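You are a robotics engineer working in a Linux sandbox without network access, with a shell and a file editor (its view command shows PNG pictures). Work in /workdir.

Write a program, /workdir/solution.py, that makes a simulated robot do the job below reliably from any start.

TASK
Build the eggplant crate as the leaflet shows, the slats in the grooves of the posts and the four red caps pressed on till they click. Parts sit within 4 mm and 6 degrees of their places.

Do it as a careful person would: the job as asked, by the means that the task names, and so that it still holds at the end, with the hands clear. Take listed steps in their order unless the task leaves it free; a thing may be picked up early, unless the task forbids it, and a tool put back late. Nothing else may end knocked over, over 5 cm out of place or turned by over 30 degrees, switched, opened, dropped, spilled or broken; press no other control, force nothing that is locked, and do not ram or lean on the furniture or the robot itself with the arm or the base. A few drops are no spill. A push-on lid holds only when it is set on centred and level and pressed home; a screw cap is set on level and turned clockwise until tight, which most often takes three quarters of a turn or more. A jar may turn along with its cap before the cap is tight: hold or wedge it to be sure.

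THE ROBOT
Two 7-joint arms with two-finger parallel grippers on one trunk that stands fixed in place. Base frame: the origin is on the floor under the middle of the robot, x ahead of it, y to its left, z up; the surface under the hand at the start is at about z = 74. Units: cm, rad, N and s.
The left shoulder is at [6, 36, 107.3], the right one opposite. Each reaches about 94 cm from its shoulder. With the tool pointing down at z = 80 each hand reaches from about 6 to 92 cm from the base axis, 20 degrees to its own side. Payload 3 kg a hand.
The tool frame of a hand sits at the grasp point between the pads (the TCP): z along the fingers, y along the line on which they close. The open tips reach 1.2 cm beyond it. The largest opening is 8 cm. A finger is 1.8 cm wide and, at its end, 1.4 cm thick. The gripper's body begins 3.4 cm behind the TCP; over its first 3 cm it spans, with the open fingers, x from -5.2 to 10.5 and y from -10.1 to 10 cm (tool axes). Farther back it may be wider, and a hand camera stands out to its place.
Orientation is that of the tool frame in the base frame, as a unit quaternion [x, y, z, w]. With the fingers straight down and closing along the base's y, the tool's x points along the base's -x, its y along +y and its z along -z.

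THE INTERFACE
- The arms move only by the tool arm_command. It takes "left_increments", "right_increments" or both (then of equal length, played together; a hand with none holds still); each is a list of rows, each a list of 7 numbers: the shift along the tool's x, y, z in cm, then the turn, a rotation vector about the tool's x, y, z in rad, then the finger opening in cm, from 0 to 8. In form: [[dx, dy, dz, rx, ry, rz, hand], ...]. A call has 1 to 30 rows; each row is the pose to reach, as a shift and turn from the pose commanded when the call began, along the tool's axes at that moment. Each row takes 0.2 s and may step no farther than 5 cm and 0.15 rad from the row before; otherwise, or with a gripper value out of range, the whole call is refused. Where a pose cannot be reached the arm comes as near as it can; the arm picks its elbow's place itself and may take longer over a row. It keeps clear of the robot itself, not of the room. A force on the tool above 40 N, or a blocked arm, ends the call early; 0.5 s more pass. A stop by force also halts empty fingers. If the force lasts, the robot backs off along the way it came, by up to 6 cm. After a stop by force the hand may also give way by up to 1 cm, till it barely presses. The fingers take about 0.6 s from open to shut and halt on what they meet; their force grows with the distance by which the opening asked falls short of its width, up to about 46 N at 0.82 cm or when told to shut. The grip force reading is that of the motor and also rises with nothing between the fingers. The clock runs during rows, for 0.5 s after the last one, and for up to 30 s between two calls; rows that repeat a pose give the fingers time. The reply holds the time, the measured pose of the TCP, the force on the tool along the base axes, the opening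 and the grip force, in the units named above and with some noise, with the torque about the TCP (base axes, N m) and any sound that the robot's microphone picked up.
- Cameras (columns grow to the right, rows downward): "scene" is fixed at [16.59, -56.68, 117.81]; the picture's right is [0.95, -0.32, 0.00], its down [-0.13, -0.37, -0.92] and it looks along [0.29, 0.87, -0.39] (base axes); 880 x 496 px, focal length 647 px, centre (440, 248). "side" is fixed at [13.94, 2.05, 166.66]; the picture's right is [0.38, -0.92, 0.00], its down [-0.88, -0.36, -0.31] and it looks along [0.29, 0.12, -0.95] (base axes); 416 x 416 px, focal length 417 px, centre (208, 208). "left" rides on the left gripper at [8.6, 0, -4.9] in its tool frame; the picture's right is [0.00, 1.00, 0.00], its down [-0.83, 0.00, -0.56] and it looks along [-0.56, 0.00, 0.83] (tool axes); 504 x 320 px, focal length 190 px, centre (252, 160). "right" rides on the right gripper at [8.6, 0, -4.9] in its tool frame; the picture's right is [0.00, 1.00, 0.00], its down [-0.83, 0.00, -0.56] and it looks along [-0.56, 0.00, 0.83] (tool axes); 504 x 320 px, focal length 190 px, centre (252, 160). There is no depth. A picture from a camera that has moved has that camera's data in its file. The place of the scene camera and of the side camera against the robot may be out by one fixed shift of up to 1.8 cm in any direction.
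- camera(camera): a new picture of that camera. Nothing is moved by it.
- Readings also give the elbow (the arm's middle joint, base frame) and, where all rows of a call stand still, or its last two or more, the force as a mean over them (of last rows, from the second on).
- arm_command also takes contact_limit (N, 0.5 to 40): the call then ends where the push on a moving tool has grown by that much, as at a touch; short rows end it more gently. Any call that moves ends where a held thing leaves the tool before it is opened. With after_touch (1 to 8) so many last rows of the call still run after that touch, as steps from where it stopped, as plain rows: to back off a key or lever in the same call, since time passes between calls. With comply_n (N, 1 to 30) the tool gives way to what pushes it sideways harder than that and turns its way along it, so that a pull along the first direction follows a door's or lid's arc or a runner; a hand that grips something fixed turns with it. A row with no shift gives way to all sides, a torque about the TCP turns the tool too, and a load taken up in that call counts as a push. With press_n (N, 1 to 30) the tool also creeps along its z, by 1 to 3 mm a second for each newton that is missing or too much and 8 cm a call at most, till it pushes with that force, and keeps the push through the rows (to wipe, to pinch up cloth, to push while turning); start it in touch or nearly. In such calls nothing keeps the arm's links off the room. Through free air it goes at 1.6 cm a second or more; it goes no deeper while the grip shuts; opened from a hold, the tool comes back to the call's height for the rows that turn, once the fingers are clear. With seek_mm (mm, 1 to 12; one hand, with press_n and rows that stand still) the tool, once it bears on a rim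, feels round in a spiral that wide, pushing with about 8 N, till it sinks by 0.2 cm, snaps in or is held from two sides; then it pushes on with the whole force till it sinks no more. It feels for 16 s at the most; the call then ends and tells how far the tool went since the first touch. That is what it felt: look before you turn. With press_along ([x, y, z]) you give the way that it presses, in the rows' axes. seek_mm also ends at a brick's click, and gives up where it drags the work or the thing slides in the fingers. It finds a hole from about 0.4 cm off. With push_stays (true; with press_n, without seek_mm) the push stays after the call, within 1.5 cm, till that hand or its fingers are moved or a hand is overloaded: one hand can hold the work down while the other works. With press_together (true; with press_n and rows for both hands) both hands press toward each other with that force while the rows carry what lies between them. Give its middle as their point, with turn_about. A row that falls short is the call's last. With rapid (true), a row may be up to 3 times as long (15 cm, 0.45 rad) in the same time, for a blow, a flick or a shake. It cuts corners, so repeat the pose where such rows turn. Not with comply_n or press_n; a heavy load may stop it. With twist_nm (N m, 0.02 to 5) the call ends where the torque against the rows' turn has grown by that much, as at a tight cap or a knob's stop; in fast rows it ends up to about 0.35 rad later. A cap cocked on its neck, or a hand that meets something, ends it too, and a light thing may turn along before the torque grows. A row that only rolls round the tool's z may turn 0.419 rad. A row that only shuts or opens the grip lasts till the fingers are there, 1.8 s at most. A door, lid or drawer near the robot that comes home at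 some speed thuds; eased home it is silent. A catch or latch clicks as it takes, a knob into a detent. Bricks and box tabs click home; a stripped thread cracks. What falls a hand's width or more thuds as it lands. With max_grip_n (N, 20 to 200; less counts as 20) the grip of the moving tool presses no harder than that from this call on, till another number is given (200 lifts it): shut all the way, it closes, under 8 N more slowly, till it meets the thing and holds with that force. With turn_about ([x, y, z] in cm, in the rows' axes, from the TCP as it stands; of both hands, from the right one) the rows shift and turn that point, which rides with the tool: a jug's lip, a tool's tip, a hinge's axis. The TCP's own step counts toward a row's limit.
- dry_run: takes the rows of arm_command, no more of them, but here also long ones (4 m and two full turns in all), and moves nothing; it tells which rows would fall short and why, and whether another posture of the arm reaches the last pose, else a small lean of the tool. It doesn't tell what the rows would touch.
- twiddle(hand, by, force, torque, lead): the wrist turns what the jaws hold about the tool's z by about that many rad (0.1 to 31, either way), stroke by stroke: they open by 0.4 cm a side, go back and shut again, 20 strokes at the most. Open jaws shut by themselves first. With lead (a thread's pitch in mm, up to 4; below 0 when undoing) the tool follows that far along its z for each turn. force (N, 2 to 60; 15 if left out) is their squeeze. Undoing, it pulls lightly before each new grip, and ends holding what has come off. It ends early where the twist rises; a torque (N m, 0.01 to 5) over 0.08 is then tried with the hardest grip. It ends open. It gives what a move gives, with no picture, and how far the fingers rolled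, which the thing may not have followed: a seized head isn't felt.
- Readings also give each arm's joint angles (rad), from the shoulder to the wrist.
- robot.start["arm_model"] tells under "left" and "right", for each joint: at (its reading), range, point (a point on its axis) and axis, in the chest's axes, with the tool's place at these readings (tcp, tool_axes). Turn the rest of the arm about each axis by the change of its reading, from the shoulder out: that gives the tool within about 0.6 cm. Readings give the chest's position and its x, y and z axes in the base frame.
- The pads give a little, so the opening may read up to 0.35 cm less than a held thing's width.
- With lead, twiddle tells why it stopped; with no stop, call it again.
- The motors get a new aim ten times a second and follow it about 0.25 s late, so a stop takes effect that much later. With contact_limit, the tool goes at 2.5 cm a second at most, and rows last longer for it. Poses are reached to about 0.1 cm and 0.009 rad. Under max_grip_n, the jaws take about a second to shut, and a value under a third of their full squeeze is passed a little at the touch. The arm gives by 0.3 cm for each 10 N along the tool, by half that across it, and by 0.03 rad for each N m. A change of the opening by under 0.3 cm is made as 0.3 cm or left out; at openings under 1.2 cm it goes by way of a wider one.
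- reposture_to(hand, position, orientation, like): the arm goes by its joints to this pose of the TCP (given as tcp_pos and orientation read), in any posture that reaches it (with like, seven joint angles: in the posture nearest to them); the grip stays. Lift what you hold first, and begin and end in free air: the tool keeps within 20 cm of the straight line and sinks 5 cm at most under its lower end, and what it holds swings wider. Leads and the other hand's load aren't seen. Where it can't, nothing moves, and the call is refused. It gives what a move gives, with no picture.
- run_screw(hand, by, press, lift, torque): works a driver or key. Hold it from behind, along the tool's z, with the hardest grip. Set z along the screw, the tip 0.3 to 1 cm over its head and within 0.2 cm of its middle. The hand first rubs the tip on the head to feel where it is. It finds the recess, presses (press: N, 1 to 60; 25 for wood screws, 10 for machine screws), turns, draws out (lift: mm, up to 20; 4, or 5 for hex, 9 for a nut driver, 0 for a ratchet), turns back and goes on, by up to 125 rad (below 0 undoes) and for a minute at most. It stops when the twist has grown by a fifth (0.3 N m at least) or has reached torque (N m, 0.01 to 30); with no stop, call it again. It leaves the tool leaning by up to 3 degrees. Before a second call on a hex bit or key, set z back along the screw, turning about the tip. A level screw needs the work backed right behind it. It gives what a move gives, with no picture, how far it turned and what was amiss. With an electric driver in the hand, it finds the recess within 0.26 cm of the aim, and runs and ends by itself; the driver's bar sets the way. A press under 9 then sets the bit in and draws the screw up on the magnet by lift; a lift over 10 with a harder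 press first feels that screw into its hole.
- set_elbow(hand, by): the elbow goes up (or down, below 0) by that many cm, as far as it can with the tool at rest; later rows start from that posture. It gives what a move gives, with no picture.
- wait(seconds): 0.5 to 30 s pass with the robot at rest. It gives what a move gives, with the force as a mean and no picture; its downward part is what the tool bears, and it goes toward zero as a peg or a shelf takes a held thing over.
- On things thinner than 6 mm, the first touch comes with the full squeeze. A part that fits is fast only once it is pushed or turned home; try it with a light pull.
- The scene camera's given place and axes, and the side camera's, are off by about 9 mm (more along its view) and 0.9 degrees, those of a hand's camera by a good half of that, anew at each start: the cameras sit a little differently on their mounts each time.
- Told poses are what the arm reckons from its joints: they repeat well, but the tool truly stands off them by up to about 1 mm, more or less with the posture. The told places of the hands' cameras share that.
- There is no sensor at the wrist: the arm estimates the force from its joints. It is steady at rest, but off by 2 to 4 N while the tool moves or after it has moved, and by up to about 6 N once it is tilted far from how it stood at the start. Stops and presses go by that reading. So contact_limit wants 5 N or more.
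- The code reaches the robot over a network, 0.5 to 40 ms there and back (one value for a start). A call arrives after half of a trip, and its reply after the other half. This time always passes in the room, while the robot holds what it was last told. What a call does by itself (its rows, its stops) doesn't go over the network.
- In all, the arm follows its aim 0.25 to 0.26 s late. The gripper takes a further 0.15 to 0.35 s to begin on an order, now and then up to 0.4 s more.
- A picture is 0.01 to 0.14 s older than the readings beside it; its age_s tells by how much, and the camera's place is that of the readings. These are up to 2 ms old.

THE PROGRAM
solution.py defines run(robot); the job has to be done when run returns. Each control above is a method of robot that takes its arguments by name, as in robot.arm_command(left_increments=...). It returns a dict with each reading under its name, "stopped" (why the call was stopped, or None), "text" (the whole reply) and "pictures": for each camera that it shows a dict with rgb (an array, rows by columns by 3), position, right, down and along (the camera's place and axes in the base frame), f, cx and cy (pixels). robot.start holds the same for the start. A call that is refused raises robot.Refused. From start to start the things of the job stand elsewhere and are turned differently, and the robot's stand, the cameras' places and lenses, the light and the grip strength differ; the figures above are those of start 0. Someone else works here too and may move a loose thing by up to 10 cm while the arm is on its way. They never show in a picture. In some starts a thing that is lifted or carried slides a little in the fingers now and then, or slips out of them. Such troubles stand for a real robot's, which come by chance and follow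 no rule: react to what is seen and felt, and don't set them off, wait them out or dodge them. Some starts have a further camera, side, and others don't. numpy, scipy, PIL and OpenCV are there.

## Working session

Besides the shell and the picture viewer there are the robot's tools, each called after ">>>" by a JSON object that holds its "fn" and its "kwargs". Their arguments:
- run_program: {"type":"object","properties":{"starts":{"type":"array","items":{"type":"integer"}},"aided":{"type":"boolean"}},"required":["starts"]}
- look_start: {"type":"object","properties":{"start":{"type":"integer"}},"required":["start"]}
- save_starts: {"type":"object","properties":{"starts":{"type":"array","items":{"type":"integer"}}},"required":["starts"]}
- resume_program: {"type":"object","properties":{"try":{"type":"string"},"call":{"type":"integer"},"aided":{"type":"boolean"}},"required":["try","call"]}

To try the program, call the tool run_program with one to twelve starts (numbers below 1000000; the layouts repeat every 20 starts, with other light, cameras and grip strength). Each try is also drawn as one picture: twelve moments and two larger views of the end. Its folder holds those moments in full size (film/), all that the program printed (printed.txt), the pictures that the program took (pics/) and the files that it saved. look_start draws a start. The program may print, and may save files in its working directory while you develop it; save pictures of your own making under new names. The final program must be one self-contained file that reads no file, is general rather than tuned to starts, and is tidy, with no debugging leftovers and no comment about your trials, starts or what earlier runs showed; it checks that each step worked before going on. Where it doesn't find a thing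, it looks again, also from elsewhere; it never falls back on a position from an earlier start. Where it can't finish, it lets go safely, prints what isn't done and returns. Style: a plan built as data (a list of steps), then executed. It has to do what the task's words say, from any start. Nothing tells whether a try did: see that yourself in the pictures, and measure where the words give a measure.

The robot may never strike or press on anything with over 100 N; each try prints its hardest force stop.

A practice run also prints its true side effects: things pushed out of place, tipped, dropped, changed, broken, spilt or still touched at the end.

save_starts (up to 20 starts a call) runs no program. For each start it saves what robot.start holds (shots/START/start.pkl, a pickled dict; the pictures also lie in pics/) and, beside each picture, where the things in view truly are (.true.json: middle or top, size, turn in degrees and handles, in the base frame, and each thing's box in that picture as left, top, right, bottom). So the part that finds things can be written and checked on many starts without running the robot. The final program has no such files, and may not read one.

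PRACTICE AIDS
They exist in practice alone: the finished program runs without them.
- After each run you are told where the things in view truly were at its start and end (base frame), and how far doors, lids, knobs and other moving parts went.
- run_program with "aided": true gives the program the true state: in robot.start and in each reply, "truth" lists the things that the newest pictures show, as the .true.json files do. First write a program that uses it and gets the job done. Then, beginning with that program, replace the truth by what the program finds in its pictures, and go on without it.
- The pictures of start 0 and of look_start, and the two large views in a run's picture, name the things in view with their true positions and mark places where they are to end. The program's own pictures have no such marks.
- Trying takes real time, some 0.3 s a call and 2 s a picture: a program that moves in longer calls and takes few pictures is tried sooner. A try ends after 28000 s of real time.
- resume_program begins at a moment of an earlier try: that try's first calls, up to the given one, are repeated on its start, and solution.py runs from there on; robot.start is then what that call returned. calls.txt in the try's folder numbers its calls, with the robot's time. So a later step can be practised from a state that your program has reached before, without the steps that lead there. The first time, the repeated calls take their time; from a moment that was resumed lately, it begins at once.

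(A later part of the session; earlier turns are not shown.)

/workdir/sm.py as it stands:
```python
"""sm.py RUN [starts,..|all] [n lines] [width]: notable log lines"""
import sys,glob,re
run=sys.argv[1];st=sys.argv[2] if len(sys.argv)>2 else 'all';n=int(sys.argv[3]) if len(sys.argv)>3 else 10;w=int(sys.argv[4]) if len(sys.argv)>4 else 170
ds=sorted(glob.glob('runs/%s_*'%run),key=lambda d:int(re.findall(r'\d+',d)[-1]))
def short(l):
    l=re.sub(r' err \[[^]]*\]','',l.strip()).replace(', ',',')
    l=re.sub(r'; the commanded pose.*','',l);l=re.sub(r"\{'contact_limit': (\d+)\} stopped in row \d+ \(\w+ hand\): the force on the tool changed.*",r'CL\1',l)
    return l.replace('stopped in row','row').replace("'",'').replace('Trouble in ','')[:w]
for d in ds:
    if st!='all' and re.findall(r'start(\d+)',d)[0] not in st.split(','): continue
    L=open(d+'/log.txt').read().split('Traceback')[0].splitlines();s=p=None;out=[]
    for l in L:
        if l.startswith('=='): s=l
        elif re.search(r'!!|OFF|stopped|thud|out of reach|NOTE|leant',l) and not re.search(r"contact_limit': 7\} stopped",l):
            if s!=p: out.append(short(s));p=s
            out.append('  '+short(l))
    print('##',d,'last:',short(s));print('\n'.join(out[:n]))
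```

>>> {"fn": "run_program", "kwargs": {"starts": [80,82,83,84,92,93,95,98,87,91,85,86], "aided": true}}

```text
start 80: the program ran to its end; ended at 1033 s after 529 calls; force stops 0; side effects: none; picture: runs/026_start80/film.png
truly, at the start (base frame, cm): crate floor middle [54.3, 16.8, 75.6], turned -86.0 degrees; corner post middle [36.4, 22.7, 80.1], turned -92.0 degrees; corner post middle [36.2, 17.3, 80.1], turned -2.0 degrees; corner post middle [36.1, 11.9, 80.1], turned -92.0 degrees; corner post middle [35.9, 6.5, 80.1], turned 178.0 degrees; long slat middle [45.6, 43.6, 77.0], turned -13.0 degrees; short slat middle [39.7, -1.2, 77.0], turned -5.0 degrees; long slat middle [44.8, 40.3, 77.0], turned -13.0 degrees; short slat middle [39.4, -4.6, 77.0], turned -5.0 degrees; long slat middle [44.0, 36.9, 77.0], turned -13.0 degrees; short slat middle [39.1, -7.9, 77.0], turned -5.0 degrees; long slat middle [43.2, 33.6, 77.0], turned -13.0 degrees; short slat middle [38.8, -11.3, 77.0], turned -5.0 degrees; divider middle [38.5, -14.7, 78.9], turned -5.0 degrees; corner cap middle [29.8, 19.1, 75.2], turned -141.0 degrees; corner cap middle [29.7, 34.9, 74.8], turned -82.0 degrees
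truly, at the end (base frame, cm): crate floor middle [54.2, 16.9, 75.6], turned -87.0 degrees; corner post middle [47.0, 29.1, 76.0], turned 92.0 degrees; corner post middle [48.6, 7.1, 80.0], turned 3.0 degrees; corner post middle [36.1, 11.9, 80.1], turned -92.0 degrees; corner post middle [61.0, 7.8, 80.0], turned 93.0 degrees; long slat middle [45.6, 43.6, 77.0], turned -13.0 degrees; short slat middle [39.7, -1.2, 77.0], turned -5.0 degrees; long slat middle [44.8, 40.3, 77.0], turned -13.0 degrees; short slat middle [39.4, -4.6, 77.0], turned -5.0 degrees; long slat middle [44.0, 36.9, 77.0], turned -13.0 degrees; short slat middle [39.1, -7.9, 77.0], turned -5.0 degrees; long slat middle [43.2, 33.6, 77.0], turned -13.0 degrees; short slat middle [38.8, -11.3, 77.0], turned -5.0 degrees; divider middle [38.5, -14.7, 78.9], turned -5.0 degrees; corner cap middle [29.8, 19.1, 75.2], turned -141.0 degrees; corner cap middle [29.7, 34.9, 74.8], turned -82.0 degrees
Mishap: the post slipped out of the fingers
Mishap: the post slipped out of the fingers
Mishap: no post can be brought to its place
Mishap: no post can be brought to its place
Mishap: no post can be brought to its place
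Mishap: no post can be brought to its place
Mishap: no post can be brought to its place
Mishap: no post can be brought to its place
Mishap: no post can be brought to its place
Not done: post, post, long slat, long slat, short slat, short slat, long slat, long slat, short slat, short slat, divider, cap, cap, cap, cap
time 1450

start 82: the program ran to its end; ended at 3018 s after 1493 calls; force stops 0; side effects: none; picture: runs/026_start82/film.png
truly, at the start (base frame, cm): crate floor middle [56.0, 22.1, 75.6], turned -88.0 degrees; corner post middle [41.9, 29.2, 80.1], turned -91.0 degrees; corner post middle [41.8, 23.8, 80.1], turned -1.0 degrees; corner post middle [41.7, 18.4, 80.1], turned -91.0 degrees; corner post middle [41.7, 13.0, 80.1], turned 179.0 degrees; long slat middle [53.7, 50.9, 77.0], turned -4.0 degrees; short slat middle [49.1, 6.7, 77.0], turned 4.0 degrees; long slat middle [53.5, 47.5, 77.0], turned -4.0 degrees; short slat middle [49.3, 3.3, 77.0], turned 4.0 degrees; long slat middle [53.3, 44.1, 77.0], turned -4.0 degrees; short slat middle [49.6, -0.1, 77.0], turned 4.0 degrees; long slat middle [53.1, 40.7, 77.0], turned -4.0 degrees; short slat middle [49.8, -3.5, 77.0], turned 4.0 degrees; divider middle [50.0, -6.9, 78.9], turned 4.0 degrees; corner cap middle [34.3, 7.7, 74.8], turned -97.0 degrees; corner cap middle [36.2, 2.4, 74.8], turned 95.0 degrees
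truly, at the end (base frame, cm): crate floor middle [56.9, 22.0, 75.6], turned -92.0 degrees; corner post middle [63.4, 31.3, 80.0], turned 179.0 degrees; corner post middle [50.4, 12.6, 80.0], turned -2.0 degrees; corner post middle [51.0, 31.6, 80.0], turned -91.0 degrees; corner post middle [62.8, 12.3, 80.0], turned 89.0 degrees; long slat middle [63.1, 21.8, 82.4], turned -91.0 degrees; short slat middle [57.1, 31.5, 78.0], turned 178.0 degrees; long slat middle [63.1, 21.8, 78.0], turned -91.0 degrees; short slat middle [56.6, 12.5, 78.0], turned -1.0 degrees; long slat middle [50.7, 22.0, 78.0], turned -92.0 degrees; short slat middle [57.1, 31.4, 82.4], turned -2.0 degrees; long slat middle [50.7, 22.1, 82.4], turned -92.0 degrees; short slat middle [56.6, 12.5, 82.4], turned -2.0 degrees; divider middle [56.9, 21.9, 79.9], turned -2.0 degrees; corner cap middle [50.4, 12.6, 85.6], turned -92.0 degrees; corner cap middle [63.4, 31.3, 85.6], turned 89.0 degrees
Mishap: the post slipped out of the fingers
Mishap: the post does not go in
Mishap: no post can be brought to its place
Mishap: the post does not go in
Mishap: the post does not go in
Mishap: no post can be brought to its place
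Mishap: no post can be brought to its place
Mishap: the post slipped out of the fingers
Mishap: the cap slipped out of the fingers
Mishap: the cap slipped out of the fingers
time 3740

start 83: the program ran to its end; ended at 1209 s after 558 calls; force stops 0; side effects: none; picture: runs/026_start83/film.png
truly, at the start (base frame, cm): crate floor middle [58.2, 21.5, 75.6], turned -87.0 degrees; corner post middle [42.0, 29.8, 80.1], turned -79.0 degrees; corner post middle [43.0, 24.5, 80.1], turned 11.0 degrees; corner post middle [44.0, 19.2, 80.1], turned -79.0 degrees; corner post middle [45.0, 13.9, 80.1], turned -169.0 degrees; long slat middle [49.4, 50.7, 77.0], turned 23.0 degrees; short slat middle [49.4, 4.4, 77.0], turned 9.0 degrees; long slat middle [50.8, 47.6, 77.0], turned 23.0 degrees; short slat middle [50.0, 1.0, 77.0], turned 9.0 degrees; long slat middle [52.1, 44.5, 77.0], turned 23.0 degrees; short slat middle [50.5, -2.3, 77.0], turned 9.0 degrees; long slat middle [53.4, 41.3, 77.0], turned 23.0 degrees; short slat middle [51.1, -5.7, 77.0], turned 9.0 degrees; divider middle [51.6, -9.0, 78.9], turned 9.0 degrees; corner cap middle [36.3, 39.9, 74.8], turned 145.0 degrees; corner cap middle [39.1, -2.5, 74.8], turned -55.0 degrees
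truly, at the end (base frame, cm): crate floor middle [58.4, 21.5, 75.6], turned -88.0 degrees; corner post middle [45.0, 31.6, 80.1], turned -94.0 degrees; corner post middle [44.6, 26.1, 80.1], turned -3.0 degrees; corner post middle [44.3, 20.7, 80.1], turned -94.0 degrees; corner post middle [44.0, 15.3, 80.1], turned 1.0 degrees; long slat middle [49.4, 50.7, 77.0], turned 23.0 degrees; short slat middle [49.4, 4.4, 77.0], turned 9.0 degrees; long slat middle [50.8, 47.6, 77.0], turned 23.0 degrees; short slat middle [50.0, 1.0, 77.0], turned 9.0 degrees; long slat middle [52.1, 44.5, 77.0], turned 23.0 degrees; short slat middle [50.5, -2.3, 77.0], turned 9.0 degrees; long slat middle [53.4, 41.3, 77.0], turned 23.0 degrees; short slat middle [51.1, -5.7, 77.0], turned 9.0 degrees; divider middle [51.6, -9.0, 78.9], turned 9.0 degrees; corner cap middle [36.3, 39.9, 74.8], turned 145.0 degrees; corner cap middle [39.1, -2.5, 74.8], turned -55.0 degrees
Mishap: the post slipped out of the fingers
Mishap: the left hand has no free way
Mishap: the left hand has no free way
Mishap: the left hand has no free way
Mishap: the post does not go in
Mishap: the post does not go in
Mishap: the post does not go in
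Mishap: the post does not go in
Not done: post, post, post, post, long slat, long slat, short slat, short slat, long slat, long slat, short slat, short slat, divider, cap, cap, cap, cap
time 1801

start 84: the program ran to its end; ended at 2419 s after 1415 calls; force stops 0; side effects: none; picture: runs/026_start84/film.png
truly, at the start (base frame, cm): crate floor middle [51.0, 14.3, 75.6], turned -92.0 degrees; corner post middle [36.9, 22.4, 80.1], turned -88.0 degrees; corner post middle [37.1, 17.0, 80.1], turned 2.0 degrees; corner post middle [37.2, 11.6, 80.1], turned -88.0 degrees; corner post middle [37.4, 6.2, 80.1], turned -178.0 degrees; long slat middle [53.8, 41.7, 77.0], turned -16.0 degrees; short slat middle [54.2, -4.8, 77.0], turned -6.0 degrees; long slat middle [52.8, 38.5, 77.0], turned -16.0 degrees; short slat middle [53.8, -8.2, 77.0], turned -6.0 degrees; long slat middle [51.9, 35.2, 77.0], turned -16.0 degrees; short slat middle [53.5, -11.6, 77.0], turned -6.0 degrees; long slat middle [50.9, 31.9, 77.0], turned -16.0 degrees; short slat middle [53.1, -14.9, 77.0], turned -6.0 degrees; divider middle [52.7, -18.3, 78.9], turned -6.0 degrees; corner cap middle [36.4, 43.7, 74.8], turned 88.0 degrees; corner cap middle [37.1, 36.9, 74.8], turned -112.0 degrees
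truly, at the end (base frame, cm): crate floor middle [51.1, 13.9, 75.6], turned -93.0 degrees; corner post middle [57.8, 23.1, 80.0], turned 178.0 degrees; corner post middle [44.4, 4.7, 80.0], turned -3.0 degrees; corner post middle [45.4, 23.7, 80.0], turned -93.0 degrees; corner post middle [56.8, 4.1, 80.0], turned 87.0 degrees; long slat middle [57.3, 13.5, 78.0], turned -93.0 degrees; short slat middle [50.7, 4.3, 78.0], turned 177.0 degrees; long slat middle [45.0, 14.1, 78.0], turned -93.0 degrees; short slat middle [51.6, 23.3, 78.0], turned 177.0 degrees; long slat middle [44.9, 14.1, 82.4], turned -93.0 degrees; short slat middle [50.7, 4.3, 82.4], turned -3.0 degrees; long slat middle [57.3, 13.5, 82.4], turned -93.0 degrees; short slat middle [51.6, 23.3, 82.4], turned -3.0 degrees; divider middle [51.2, 13.9, 79.9], turned -3.0 degrees; corner cap middle [45.4, 23.7, 85.6], turned 87.0 degrees; corner cap middle [57.8, 23.1, 85.6], turned 178.0 degrees
Mishap: the long slat slipped out of the fingers
Mishap: the long slat is jammed
Mishap: the long slat is jammed
Mishap: the long slat is jammed
Mishap: the long slat is jammed
Mishap: the long slat is jammed
Mishap: the long slat is jammed
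Mishap: the short slat slipped out of the fingers
Mishap: the cap slipped out of the fingers
time 3591

start 92: the program ran to its end; ended at 2676 s after 1997 calls; force stops 0; side effects: none; picture: runs/026_start92/film.png
truly, at the start (base frame, cm): crate floor middle [51.0, 17.0, 75.6], turned -89.0 degrees; corner post middle [36.5, 24.3, 80.1], turned -85.0 degrees; corner post middle [36.9, 18.9, 80.1], turned 5.0 degrees; corner post middle [37.4, 13.5, 80.1], turned -85.0 degrees; corner post middle [37.8, 8.1, 80.1], turned -175.0 degrees; long slat middle [46.3, 45.4, 77.0], turned -21.0 degrees; short slat middle [46.2, -4.9, 77.0], turned 27.0 degrees; long slat middle [45.0, 42.3, 77.0], turned -21.0 degrees; short slat middle [47.7, -8.0, 77.0], turned 27.0 degrees; long slat middle [43.8, 39.1, 77.0], turned -21.0 degrees; short slat middle [49.3, -11.0, 77.0], turned 27.0 degrees; long slat middle [42.5, 35.9, 77.0], turned -21.0 degrees; short slat middle [50.9, -14.0, 77.0], turned 27.0 degrees; divider middle [52.4, -17.0, 78.9], turned 27.0 degrees; corner cap middle [28.9, 34.8, 74.8], turned 59.0 degrees; corner cap middle [31.4, 18.4, 75.2], turned -85.0 degrees
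truly, at the end (base frame, cm): crate floor middle [51.1, 17.3, 75.6], turned -89.0 degrees; corner post middle [44.8, 26.7, 80.0], turned -89.0 degrees; corner post middle [57.6, 7.9, 80.0], turned 91.0 degrees; corner post middle [57.2, 26.9, 80.0], turned -179.0 degrees; corner post middle [45.2, 7.7, 80.0], turned 1.0 degrees; long slat middle [45.0, 17.3, 82.4], turned -89.0 degrees; short slat middle [51.4, 7.8, 78.0], turned 1.0 degrees; long slat middle [57.4, 17.5, 82.4], turned -89.0 degrees; short slat middle [51.0, 26.8, 78.0], turned 1.0 degrees; long slat middle [45.0, 17.2, 78.0], turned -89.0 degrees; short slat middle [51.4, 7.8, 82.4], turned 1.0 degrees; long slat middle [57.4, 17.5, 78.0], turned -89.0 degrees; short slat middle [51.1, 26.8, 82.4], turned 1.0 degrees; divider middle [51.1, 17.3, 79.9], turned 1.0 degrees; corner cap middle [57.2, 26.9, 85.6], turned 92.0 degrees; corner cap middle [57.6, 7.9, 85.6], turned -89.0 degrees
Mishap: the post slipped out of the fingers
Mishap: the post does not go in
Mishap: the post does not go in
Mishap: the post slipped out of the fingers
Mishap: the post slipped out of the fingers
Mishap: the post slipped out of the fingers
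Mishap: the long slat slipped out of the fingers
Mishap: the long slat slipped out of the fingers
Mishap: the long slat slipped out of the fingers
time 4102

start 93: the program ran to its end; ended at 2907 s after 1271 calls; force stops 0; side effects: cr long0 on the floor; picture: runs/026_start93/film.png
truly, at the start (base frame, cm): crate floor middle [65.4, 25.3, 75.6], turned -91.0 degrees; corner post middle [52.5, 35.2, 80.1], turned -94.0 degrees; corner post middle [52.1, 29.8, 80.1], turned -4.0 degrees; corner post middle [51.7, 24.4, 80.1], turned -94.0 degrees; corner post middle [51.3, 19.0, 80.1], turned 176.0 degrees; long slat middle [59.5, 51.8, 77.0], turned 0.0 degrees; short slat middle [55.0, 6.8, 77.0], turned 3.0 degrees; long slat middle [59.5, 48.4, 77.0], turned 0.0 degrees; short slat middle [55.1, 3.4, 77.0], turned 3.0 degrees; long slat middle [59.5, 45.0, 77.0], turned 0.0 degrees; short slat middle [55.3, 0.0, 77.0], turned 3.0 degrees; long slat middle [59.5, 41.6, 77.0], turned 0.0 degrees; short slat middle [55.5, -3.4, 77.0], turned 3.0 degrees; divider middle [55.7, -6.8, 78.9], turned 3.0 degrees; corner cap middle [56.3, 57.9, 74.8], turned -57.0 degrees; corner cap middle [50.3, 12.2, 74.8], turned 102.0 degrees
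truly, at the end (base frame, cm): crate floor middle [65.4, 25.3, 75.6], turned -91.0 degrees; corner post middle [59.4, 35.0, 80.0], turned -91.0 degrees; corner post middle [58.9, 16.0, 80.0], turned -1.0 degrees; corner post middle [71.8, 34.7, 80.0], turned 178.0 degrees; corner post middle [71.3, 15.6, 80.0], turned 89.0 degrees; long slat middle [76.0, -38.7, 0.3], turned -22.0 degrees; short slat middle [65.1, 15.8, 78.0], turned -2.0 degrees; long slat middle [71.5, 25.2, 78.0], turned -91.0 degrees; short slat middle [65.5, 34.8, 78.0], turned -1.0 degrees; long slat middle [71.5, 25.1, 82.4], turned -91.0 degrees; short slat middle [55.5, 0.3, 77.0], turned 3.0 degrees; long slat middle [59.1, 25.5, 78.0], turned -91.0 degrees; short slat middle [55.6, -3.1, 77.0], turned 3.0 degrees; divider middle [55.8, -6.5, 78.9], turned 3.0 degrees; corner cap middle [56.3, 57.9, 74.8], turned -57.0 degrees; corner cap middle [49.9, 13.2, 74.8], turned 124.0 degrees
Mishap: the long slat slipped out of the fingers
Mishap: the long slat slipped out of the fingers
Mishap: the long slat slipped out of the fingers
Mishap: the long slat is jammed
Mishap: the short slat slipped out of the fingers
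Mishap: no long slat can be brought to its place
Mishap: no long slat can be brought to its place
Mishap: no long slat can be brought to its place
Mishap: no long slat can be brought to its place
Mishap: no long slat can be brought to its place
Mishap: no long slat can be brought to its place
Mishap: no long slat can be brought to its place
Mishap: no long slat can be brought to its place
Not done: long slat, short slat, short slat, divider, cap, cap, cap, cap
time 3610

start 95: the program ran to its end; ended at 1249 s after 594 calls; force stops 0; side effects: none; picture: runs/026_start95/film.png
truly, at the start (base frame, cm): crate floor middle [62.0, 24.8, 75.6], turned -86.0 degrees; corner post middle [46.5, 33.8, 80.1], turned -90.0 degrees; corner post middle [46.5, 28.4, 80.1], turned 0.0 degrees; corner post middle [46.5, 23.0, 80.1], turned -90.0 degrees; corner post middle [46.5, 17.6, 80.1], turned -180.0 degrees; long slat middle [56.0, 51.5, 77.0], turned 1.0 degrees; short slat middle [55.9, 4.7, 77.0], turned -3.0 degrees; long slat middle [56.1, 48.1, 77.0], turned 1.0 degrees; short slat middle [55.7, 1.3, 77.0], turned -3.0 degrees; long slat middle [56.1, 44.7, 77.0], turned 1.0 degrees; short slat middle [55.5, -2.1, 77.0], turned -3.0 degrees; long slat middle [56.2, 41.3, 77.0], turned 1.0 degrees; short slat middle [55.3, -5.5, 77.0], turned -3.0 degrees; divider middle [55.1, -8.9, 78.9], turned -3.0 degrees; corner cap middle [41.3, 47.7, 74.8], turned -45.0 degrees; corner cap middle [54.7, 58.2, 74.8], turned 5.0 degrees
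truly, at the end (base frame, cm): crate floor middle [62.1, 24.8, 75.6], turned -86.0 degrees; corner post middle [69.0, 15.7, 80.0], turned 94.0 degrees; corner post middle [56.5, 14.9, 80.0], turned 4.0 degrees; corner post middle [55.4, 33.9, 80.0], turned -87.0 degrees; corner post middle [67.8, 34.7, 80.0], turned -177.0 degrees; long slat middle [55.9, 24.4, 78.0], turned -86.0 degrees; short slat middle [62.8, 15.3, 78.0], turned 4.0 degrees; long slat middle [68.3, 25.2, 78.0], turned -86.0 degrees; short slat middle [62.7, 15.3, 82.4], turned 4.0 degrees; long slat middle [68.3, 25.1, 82.4], turned -86.0 degrees; short slat middle [61.6, 34.3, 78.0], turned 4.0 degrees; long slat middle [55.9, 24.3, 82.4], turned -86.0 degrees; short slat middle [61.6, 34.2, 82.4], turned 4.0 degrees; divider middle [62.1, 24.8, 79.9], turned 4.0 degrees; corner cap middle [67.8, 34.7, 85.6], turned -87.0 degrees; corner cap middle [69.0, 15.7, 85.6], turned 4.0 degrees
Mishap: the post slipped out of the fingers
Mishap: the long slat slipped out of the fingers
Mishap: the cap is not where it was
time 1986

start 98: the program ran to its end; ended at 1109 s after 543 calls; force stops 0; side effects: none; picture: runs/026_start98/film.png
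truly, at the start (base frame, cm): crate floor middle [66.0, 19.1, 75.6], turned -94.0 degrees; corner post middle [52.6, 29.1, 80.1], turned -96.0 degrees; corner post middle [52.1, 23.7, 80.1], turned -6.0 degrees; corner post middle [51.5, 18.3, 80.1], turned -96.0 degrees; corner post middle [51.0, 13.0, 80.1], turned 174.0 degrees; long slat middle [60.2, 50.7, 77.0], turned -6.0 degrees; short slat middle [50.5, 1.7, 77.0], turned 27.0 degrees; long slat middle [59.9, 47.3, 77.0], turned -6.0 degrees; short slat middle [52.1, -1.3, 77.0], turned 27.0 degrees; long slat middle [59.5, 44.0, 77.0], turned -6.0 degrees; short slat middle [53.6, -4.4, 77.0], turned 27.0 degrees; long slat middle [59.2, 40.6, 77.0], turned -6.0 degrees; short slat middle [55.1, -7.4, 77.0], turned 27.0 degrees; divider middle [56.6, -10.4, 78.9], turned 27.0 degrees; corner cap middle [46.2, 31.2, 75.2], turned -60.0 degrees; corner cap middle [44.7, 22.6, 75.2], turned -28.0 degrees
truly, at the end (base frame, cm): crate floor middle [66.3, 19.1, 75.6], turned -94.0 degrees; corner post middle [71.9, 9.2, 80.0], turned 86.0 degrees; corner post middle [59.5, 10.0, 80.0], turned -4.0 degrees; corner post middle [60.8, 29.0, 80.0], turned -94.0 degrees; corner post middle [73.2, 28.2, 80.0], turned 176.0 degrees; long slat middle [72.5, 18.8, 82.4], turned -94.0 degrees; short slat middle [67.0, 28.6, 78.0], turned -4.0 degrees; long slat middle [60.2, 19.6, 82.4], turned -93.0 degrees; short slat middle [65.8, 9.6, 78.0], turned -4.0 degrees; long slat middle [60.2, 19.6, 78.0], turned -94.0 degrees; short slat middle [67.0, 28.6, 82.4], turned -4.0 degrees; long slat middle [72.5, 18.8, 78.0], turned -94.0 degrees; short slat middle [65.8, 9.5, 82.4], turned -4.0 degrees; divider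 middle [66.3, 19.1, 79.9], turned -4.0 degrees; corner cap middle [59.5, 10.0, 85.6], turned -95.0 degrees; corner cap middle [73.2, 28.2, 85.6], turned -4.0 degrees
Mishap: the post slipped out of the fingers
Mishap: the long slat slipped out of the fingers
time 1687

start 87: the program ran to its end; ended at 1220 s after 623 calls; force stops 1, the hardest at 40 N; side effects: none; picture: runs/026_start87/film.png
truly, at the start (base frame, cm): crate floor middle [52.2, 19.3, 75.6], turned 178.0 degrees; corner post middle [36.5, 23.8, 80.1], turned -90.0 degrees; corner post middle [36.5, 18.4, 80.1], turned 0.0 degrees; corner post middle [36.5, 13.0, 80.1], turned -90.0 degrees; corner post middle [36.5, 7.6, 80.1], turned -180.0 degrees; long slat middle [43.8, 42.1, 77.0], turned -1.0 degrees; short slat middle [51.4, -2.0, 77.0], turned -2.0 degrees; long slat middle [43.7, 38.7, 77.0], turned -1.0 degrees; short slat middle [51.3, -5.4, 77.0], turned -2.0 degrees; long slat middle [43.7, 35.3, 77.0], turned -1.0 degrees; short slat middle [51.2, -8.8, 77.0], turned -2.0 degrees; long slat middle [43.7, 31.9, 77.0], turned -1.0 degrees; short slat middle [51.1, -12.2, 77.0], turned -2.0 degrees; divider middle [51.0, -15.6, 78.9], turned -2.0 degrees; corner cap middle [32.5, 48.1, 74.8], turned -174.0 degrees; corner cap middle [30.7, 34.7, 74.8], turned -12.0 degrees
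truly, at the end (base frame, cm): crate floor middle [52.4, 19.2, 75.6], turned 178.0 degrees; corner post middle [43.1, 25.7, 80.0], turned -92.0 degrees; corner post middle [61.7, 12.6, 80.0], turned 88.0 degrees; corner post middle [42.7, 13.4, 80.0], turned -2.0 degrees; corner post middle [62.1, 25.0, 80.0], turned 178.0 degrees; long slat middle [52.2, 13.0, 78.0], turned -2.0 degrees; short slat middle [61.9, 18.9, 78.0], turned -92.0 degrees; long slat middle [52.6, 25.4, 78.0], turned -2.0 degrees; short slat middle [42.9, 19.5, 78.0], turned 88.0 degrees; long slat middle [52.2, 13.0, 82.4], turned -2.0 degrees; short slat middle [61.9, 18.8, 82.4], turned 88.0 degrees; long slat middle [52.6, 25.4, 82.4], turned -2.0 degrees; short slat middle [42.9, 19.5, 82.4], turned -92.0 degrees; divider middle [52.4, 19.2, 79.9], turned 88.0 degrees; corner cap middle [42.7, 13.4, 85.6], turned 178.0 degrees; corner cap middle [43.1, 25.7, 85.6], turned -2.0 degrees
Mishap: the long slat slipped out of the fingers
Mishap: the long slat slipped out of the fingers
time 1778

start 91: the program ran to its end; ended at 1418 s after 675 calls; force stops 0; side effects: cr post0 on the floor; picture: runs/026_start91/film.png
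truly, at the start (base frame, cm): crate floor middle [68.2, 20.1, 75.6], turned -98.0 degrees; corner post middle [54.2, 27.0, 80.1], turned -88.0 degrees; corner post middle [54.4, 21.6, 80.1], turned 2.0 degrees; corner post middle [54.6, 16.2, 80.1], turned -88.0 degrees; corner post middle [54.7, 10.8, 80.1], turned -178.0 degrees; long slat middle [64.9, 48.3, 77.0], turned 20.0 degrees; short slat middle [66.6, 0.9, 77.0], turned 20.0 degrees; long slat middle [66.0, 45.1, 77.0], turned 20.0 degrees; short slat middle [67.7, -2.3, 77.0], turned 20.0 degrees; long slat middle [67.2, 41.9, 77.0], turned 20.0 degrees; short slat middle [68.9, -5.4, 77.0], turned 20.0 degrees; long slat middle [68.3, 38.7, 77.0], turned 20.0 degrees; short slat middle [70.1, -8.6, 77.0], turned 20.0 degrees; divider middle [71.3, -11.8, 78.9], turned 20.0 degrees; corner cap middle [49.8, -5.4, 74.8], turned 35.0 degrees; corner cap middle [50.1, 33.8, 74.8], turned 18.0 degrees
truly, at the end (base frame, cm): crate floor middle [68.3, 20.2, 75.6], turned -98.0 degrees; corner post middle [36.0, 29.2, 1.2], turned 82.0 degrees; corner post middle [60.8, 11.7, 80.0], turned -8.0 degrees; corner post middle [63.5, 30.5, 80.0], turned -98.0 degrees; corner post middle [75.8, 28.7, 80.0], turned 172.0 degrees; long slat middle [64.9, 48.3, 77.0], turned 20.0 degrees; short slat middle [66.6, 0.9, 77.0], turned 20.0 degrees; long slat middle [66.0, 45.1, 77.0], turned 20.0 degrees; short slat middle [67.7, -2.3, 77.0], turned 20.0 degrees; long slat middle [67.2, 41.9, 77.0], turned 20.0 degrees; short slat middle [68.9, -5.4, 77.0], turned 20.0 degrees; long slat middle [68.3, 38.7, 77.0], turned 20.0 degrees; short slat middle [70.1, -8.6, 77.0], turned 20.0 degrees; divider middle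 [71.3, -11.8, 78.9], turned 20.0 degrees; corner cap middle [49.8, -5.4, 74.8], turned 35.0 degrees; corner cap middle [50.1, 33.8, 74.8], turned 18.0 degrees
Mishap: the post slipped out of the fingers
Mishap: no post can be brought to its place
Mishap: no post can be brought to its place
Mishap: no post can be brought to its place
Mishap: no post can be brought to its place
Mishap: no post can be brought to its place
Mishap: no post can be brought to its place
Mishap: no post can be brought to its place
Not done: post, long slat, long slat, short slat, short slat, long slat, long slat, short slat, short slat, divider, cap, cap, cap, cap
time 1941

start 85: the program ran to its end; ended at 2308 s after 1485 calls; force stops 0; side effects: cr cap3 on the floor; picture: runs/026_start85/film.png
truly, at the start (base frame, cm): crate floor middle [53.1, 20.0, 75.6], turned -88.0 degrees; corner post middle [40.2, 28.4, 80.1], turned -90.0 degrees; corner post middle [40.2, 23.0, 80.1], turned 0.0 degrees; corner post middle [40.3, 17.6, 80.1], turned -90.0 degrees; corner post middle [40.3, 12.2, 80.1], turned -180.0 degrees; long slat middle [51.1, 50.0, 77.0], turned 8.0 degrees; short slat middle [54.3, 4.7, 77.0], turned 1.0 degrees; long slat middle [51.6, 46.6, 77.0], turned 8.0 degrees; short slat middle [54.4, 1.3, 77.0], turned 1.0 degrees; long slat middle [52.0, 43.2, 77.0], turned 8.0 degrees; short slat middle [54.4, -2.1, 77.0], turned 1.0 degrees; long slat middle [52.5, 39.9, 77.0], turned 8.0 degrees; short slat middle [54.5, -5.5, 77.0], turned 1.0 degrees; divider middle [54.5, -8.9, 78.9], turned 1.0 degrees; corner cap middle [32.7, 22.6, 75.2], turned 94.0 degrees; corner cap middle [38.2, 48.7, 74.8], turned -164.0 degrees
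truly, at the end (base frame, cm): crate floor middle [53.1, 19.9, 75.6], turned -88.0 degrees; corner post middle [40.5, 28.8, 80.1], turned 62.0 degrees; corner post middle [47.2, 10.1, 80.0], turned 2.0 degrees; corner post middle [46.5, 29.1, 80.0], turned -88.0 degrees; corner post middle [58.9, 29.6, 80.0], turned -178.0 degrees; long slat middle [51.1, 50.0, 77.0], turned 8.0 degrees; short slat middle [54.3, 4.7, 77.0], turned 1.0 degrees; long slat middle [51.6, 46.6, 77.0], turned 8.0 degrees; short slat middle [54.4, 1.3, 77.0], turned 1.0 degrees; long slat middle [52.0, 43.2, 77.0], turned 8.0 degrees; short slat middle [54.4, -2.1, 77.0], turned 1.0 degrees; long slat middle [52.5, 39.9, 77.0], turned 8.0 degrees; short slat middle [54.5, -5.5, 77.0], turned 1.0 degrees; divider middle [54.5, -8.9, 78.9], turned 1.0 degrees; corner cap middle [31.9, 25.3, 75.2], turned 79.0 degrees; corner cap middle [38.2, 48.7, 74.8], turned -164.0 degrees
Mishap: the post slipped out of the fingers
Mishap: the post is not where it was
Mishap: the post is not where it was
Mishap: the post is not where it was
Mishap: the post slipped out of the fingers
Mishap: the left hand has no free way
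Mishap: no post can be brought to its place
Mishap: no post can be brought to its place
Mishap: no post can be brought to its place
Mishap: no post can be brought to its place
Mishap: the post is not where it was
Mishap: no post can be brought to its place
Not done: post, long slat, long slat, short slat, short slat, long slat, long slat, short slat, short slat, divider, cap, cap, cap, cap
time 3072

start 86: the program ran to its end; ended at 1631 s after 830 calls; force stops 0; side effects: none; picture: runs/026_start86/film.png
truly, at the start (base frame, cm): crate floor middle [53.4, 14.7, 75.6], turned -84.0 degrees; corner post middle [38.0, 23.9, 80.1], turned -93.0 degrees; corner post middle [37.7, 18.5, 80.1], turned -3.0 degrees; corner post middle [37.5, 13.1, 80.1], turned -93.0 degrees; corner post middle [37.2, 7.7, 80.1], turned 177.0 degrees; long slat middle [50.8, 44.9, 77.0], turned -8.0 degrees; short slat middle [48.3, -4.7, 77.0], turned 25.0 degrees; long slat middle [50.3, 41.5, 77.0], turned -8.0 degrees; short slat middle [49.7, -7.7, 77.0], turned 25.0 degrees; long slat middle [49.9, 38.2, 77.0], turned -8.0 degrees; short slat middle [51.2, -10.8, 77.0], turned 25.0 degrees; long slat middle [49.4, 34.8, 77.0], turned -8.0 degrees; short slat middle [52.7, -13.9, 77.0], turned 25.0 degrees; divider middle [54.1, -16.9, 78.9], turned 25.0 degrees; corner cap middle [33.6, 36.0, 74.8], turned 34.0 degrees; corner cap middle [29.0, 14.7, 75.1], turned -6.0 degrees
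truly, at the end (base frame, cm): crate floor middle [53.6, 13.9, 75.6], turned -82.0 degrees; corner post middle [61.1, 5.4, 80.0], turned 98.0 degrees; corner post middle [48.8, 3.6, 80.0], turned 8.0 degrees; corner post middle [46.1, 22.4, 80.0], turned -81.0 degrees; corner post middle [58.4, 24.2, 80.0], turned -172.0 degrees; long slat middle [59.7, 14.7, 82.4], turned -82.0 degrees; short slat middle [52.2, 23.3, 78.0], turned 9.0 degrees; long slat middle [47.5, 13.0, 78.0], turned -82.0 degrees; short slat middle [55.0, 4.5, 78.0], turned 8.0 degrees; long slat middle [59.8, 14.8, 78.0], turned -82.0 degrees; short slat middle [52.3, 23.3, 82.4], turned 9.0 degrees; long slat middle [47.5, 13.1, 82.4], turned -82.0 degrees; short slat middle [55.0, 4.5, 82.4], turned 8.0 degrees; divider middle [53.6, 14.0, 79.9], turned 8.0 degrees; corner cap middle [61.1, 5.4, 85.6], turned 8.0 degrees; corner cap middle [58.4, 24.2, 85.6], turned 8.0 degrees
Mishap: the post slipped out of the fingers
Mishap: the long slat slipped out of the fingers
time 2390
```

```bash
cd /workdir && ls && wc -l parts/*.py && ls runs | tail -5 && python sm.py 026 80,83 40 170 2>&1 | head -120
```

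```text
base_exp.py
build.py
core.py
dev.py
e21.py
e22.py
e23.py
e24.py
e25.py
e26.py
ed.py
exp1.py
exp2.py
fix3.pkl
hooks.py
lg.py
lg.sh
log.txt
mksnap.py
mont.py
old_job.py
parts
parts_020
parts_022
pics
plan_view.py
replay.py
runs
shots
slips.py
sm.py
smoke.py
solution.py
src
start0
t1.py
t10.py
t11.py
t12.py
t13.py
t14.py
t15.py
t16.py
t17.py
t18.py
t19.py
t2.py
t20.py
t21.py
t22.py
t23.py
t3.py
t30.py
t31.py
t32.py
t33.py
t34.py
t35.py
t36.py
t37.py
t38.py
t39.py
t39b.py
t4.py
t40.py
t41.py
t42.py
t43.py
t44.py
t45.py
t46.py
t47.py
t48.py
t49.py
t5.py
t50.py
t51.py
t52.py
t53.py
t54.py
t55.py
t56.py
t57.py
t58.py
t6.py
t7.py
t8.py
t9.py
v
   154 parts/a_geometry.py
   141 parts/b_kit.py
   332 parts/c_vision.py
   122 parts/d_search.py
   410 parts/e_arm.py
   247 parts/f_plan.py
   802 parts/g_job.py
  2208 total
026_start91
026_start92
026_start93
026_start95
026_start98
## runs/026_start80 last: == clear_hands #523 t 1440
== fit_part (post,-1,1) #72 t 328
  NOTE drop post row 1 of 17
  !! fit_part the post slipped out of the fingers
== take_stock #81 t 343
  truth #85 OFF corner post [36.3,17.2,80.1] d[0.2,5.3,0.0] tilt 0
  NOTE stock: missing [] astray [(post,[36.3,17.2,81.5],180)]
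== fit_part (post,-1,1) #119 t 430
  NOTE   choose 38.1 table w2.4   post (36.23 17.22 85.64|88.2 -0.2 179.7) at [36,17,85,178,2,60] put [54,-10,75,-150,15,-26] open 3.7 6.1s
== take_stock #135 t 471
  truth #140 OFF corner post [58.8,-7.4,75.2] d[1.3,0.6,0.0] tilt 90
  NOTE stock: missing [] astray [(post,[58.7,-7.4,75.2],90)]
  NOTE   choose 5.8 (post,-1,1) w2.4   post (62.29 -5.30 75.21|-59.7 -1.0 90.1) at [55,-10,76,-149,14,-26] put [49,8,84,-86,-60,-4] open 3.7 10.8s
  #195 l (48.50 7.57 85.86|-86.5 -59.7 0.2) w 2.42 F [0.8,-3.5,0.6] ey 29 {contact_limit: 9} head pan,tilt: [0.138,0.955] | row 7 (left hand): the force on the tool changed
  #196 l (48.62 7.59 84.47|-86.2 -60.0 0.2) w 2.42 F [0.58,-2.6,6.33] ey 29 {press_n: 12,seek_mm: 3,press_along: [0.8630721997861206,-0.0014845507683349801,0.50507838408049
== take_stock #198 t 619
  NOTE stock: missing [] astray [(post,[48.6,7.0,79.9],0)]
  NOTE   choose 1.5 (post,-1,1) w2.4   post (48.57 7.04 75.83|93.5 0.1 0.1) at [49,7,84,4,0,0] put [49,7,84,-86,0,0] open 3.7 4.3s
== fit_part (post,1,-1) #279 t 806
  NOTE drop post row 6 of 17
  !! fit_part the post slipped out of the fingers
== take_stock #291 t 825
  truth #295 OFF corner post [47.0,29.1,76.0] d[-2.0,4.3,-7.8] tilt 85
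  NOTE stock: missing [] astray [(post,[47.0,29.1,76.1],85)]
== fit_part (post,1,-1) #322 t 974
  NOTE choose: none [(post,(42.91 29.33 75.71|91.8 -46.4 83.0))]
== drag post  #322 t 991
  !! fit_part no post can be brought to its place
== take_stock #322 t 992
  NOTE stock: missing [] astray [(post,[47.0,29.1,76.0],85)]
== fit_part (post,1,-1) #353 t 1062
  NOTE choose: none [(post,(42.95 29.32 75.71|91.7 -46.4 83.1))]
== drag post  #353 t 1093
  !! fit_part no post can be brought to its place
== take_stock #353 t 1095
  NOTE stock: missing [] astray [(post,[47.0,29.1,76.1],85)]
== fit_part (post,1,-1) #384 t 1157
  NOTE choose: none [(post,(42.95 29.32 75.71|91.7 -46.3 83.0))]
== drag post  #384 t 1171
  !! fit_part no post can be brought to its place
== take_stock #384 t 1171
## runs/026_start83 last: == clear_hands #556 t 1797
== fit_part (post,-1,-1) #45 t 277
  NOTE drop post row 6 of 18
  !! fit_part the post slipped out of the fingers
== take_stock #53 t 295
  truth #57 OFF corner post [59.2,6.9,75.5] d[4.4,-6.2,-8.4] tilt 90
  NOTE stock: missing [] astray [(cap,[34.3,25.2,75.1],12),(post,[59.1,7.1,75.6],90)]
== fit_part (post,-1,-1) #106 t 409
  NOTE   choose 12.6 rack w2.4   post (55.10 7.95 75.59|76.8 -69.4 90.7) at [64,6,76,-14,-10,13] put [44,14,85,11,15,-79] open 4.6 3.2s
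  !! fit_part the left hand has no free way
== recover #115 t 439
  !! recover the left hand has no free way
== recover #119 t 453
  !! recover the left hand has no free way
== take_stock #132 t 489
  NOTE stock: missing [] astray [(cap,[34.3,25.2,75.2],12),(post,[72.1,47.6,75.2],90)]
== take_stock #179 t 571
  NOTE stock: missing [] astray [(cap,[34.3,25.2,75.2],12),(post,[72.1,47.6,75.2],90)]
== fit_part (post,-1,-1) #227 t 673
  NOTE   choose 9.0 rack w2.4   post (70.11 51.17 75.22|-152.7 -89.9 -87.7) at [74,44,76,-60,17,10] put [45,14,85,161,23,66] open 3.7 6.1s
  #244 l (45.55 13.78 85.87|161.1 -69.8 -0.3) w 2.41 F [-0.9,-2.1,2.1] ey 17 CL9
  #257 l (45.27 13.76 85.71|159.0 -69.3 0.8) w 2.41 F [-1.4,-4.2,1.0] ey 18 CL9
  #270 l (45.27 13.75 85.82|159.9 -67.5 -0.1) w 2.41 F [-1.3,-4.2,0.8] ey 19 CL9
  !! fit_part the post does not go in
== take_stock #286 t 907
  NOTE stock: missing [] astray [(post,[44.1,14.1,81.4],180)]
== take_stock #319 t 997
  truth #323 OFF corner post [44.1,14.0,80.1] d[-0.0,-0.1,-1.3] tilt 0
  NOTE stock: missing [] astray [(post,[44.1,14.1,81.5],180)]
== fit_part (post,-1,-1) #350 t 1054
  NOTE   choose 35.6 table w2.4   post (44.10 14.12 85.58|96.2 -0.2 179.9) at [44,14,81,-84,60,6] put [75,41,75,-30,-15,-26] open 3.7 14.0s
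== take_stock #375 t 1144
  truth #380 OFF corner post [75.2,40.9,75.2] d[1.2,-0.6,0.0] tilt 90
  NOTE stock: missing [] astray [(post,[75.2,41.0,75.2],90)]
  NOTE   choose 7.0 rack w2.4   post (78.67 38.83 75.18|57.9 0.5 -89.9) at [76,40,76,-32,-21,-34] put [45,14,79,-23,20,46] open 3.7 5.7s
  #437 l (45.25 13.64 80.38|-22.7 50.0 0.2) w 2.31 F [-1.3,-2.1,2.1] ey 16 CL9
  truth #440 OFF corner post [42.8,30.4,80.1] d[0.7,0.2,0.0] tilt 0; OFF corner post [43.2,25.0,80.1] d[0.4,0.2,0.0] tilt 0; LOAD d[-0.06,-0.09,-0.01] tilt 0/0.1
  #450 l (45.29 13.84 80.39|-24.7 49.7 0.5) w 2.31 F [-0.2,-3.0,1.9] ey 18 CL9
  truth #453 OFF corner post [43.7,30.9,80.1] d[0.9,0.4,0.0] tilt 0; OFF corner post [43.8,25.5,80.1] d[0.6,0.4,0.0] tilt 0; OFF corner post [44.0,20.1,80.1] d[0.3,0.4,0.0]
  #463 l (45.21 14.20 80.36|-28.5 49.3 0.3) w 2.31 F [-0.5,-1.3,0.2] ey 19 CL9
  truth #466 OFF corner post [45.4,30.9,80.1] d[1.7,-0.1,0.0] tilt 0; OFF corner post [45.0,25.5,80.1] d[1.2,-0.1,0.0] tilt 0; OFF corner post [44.7,20.1,80.1] d[0.7,-0.1,0
```

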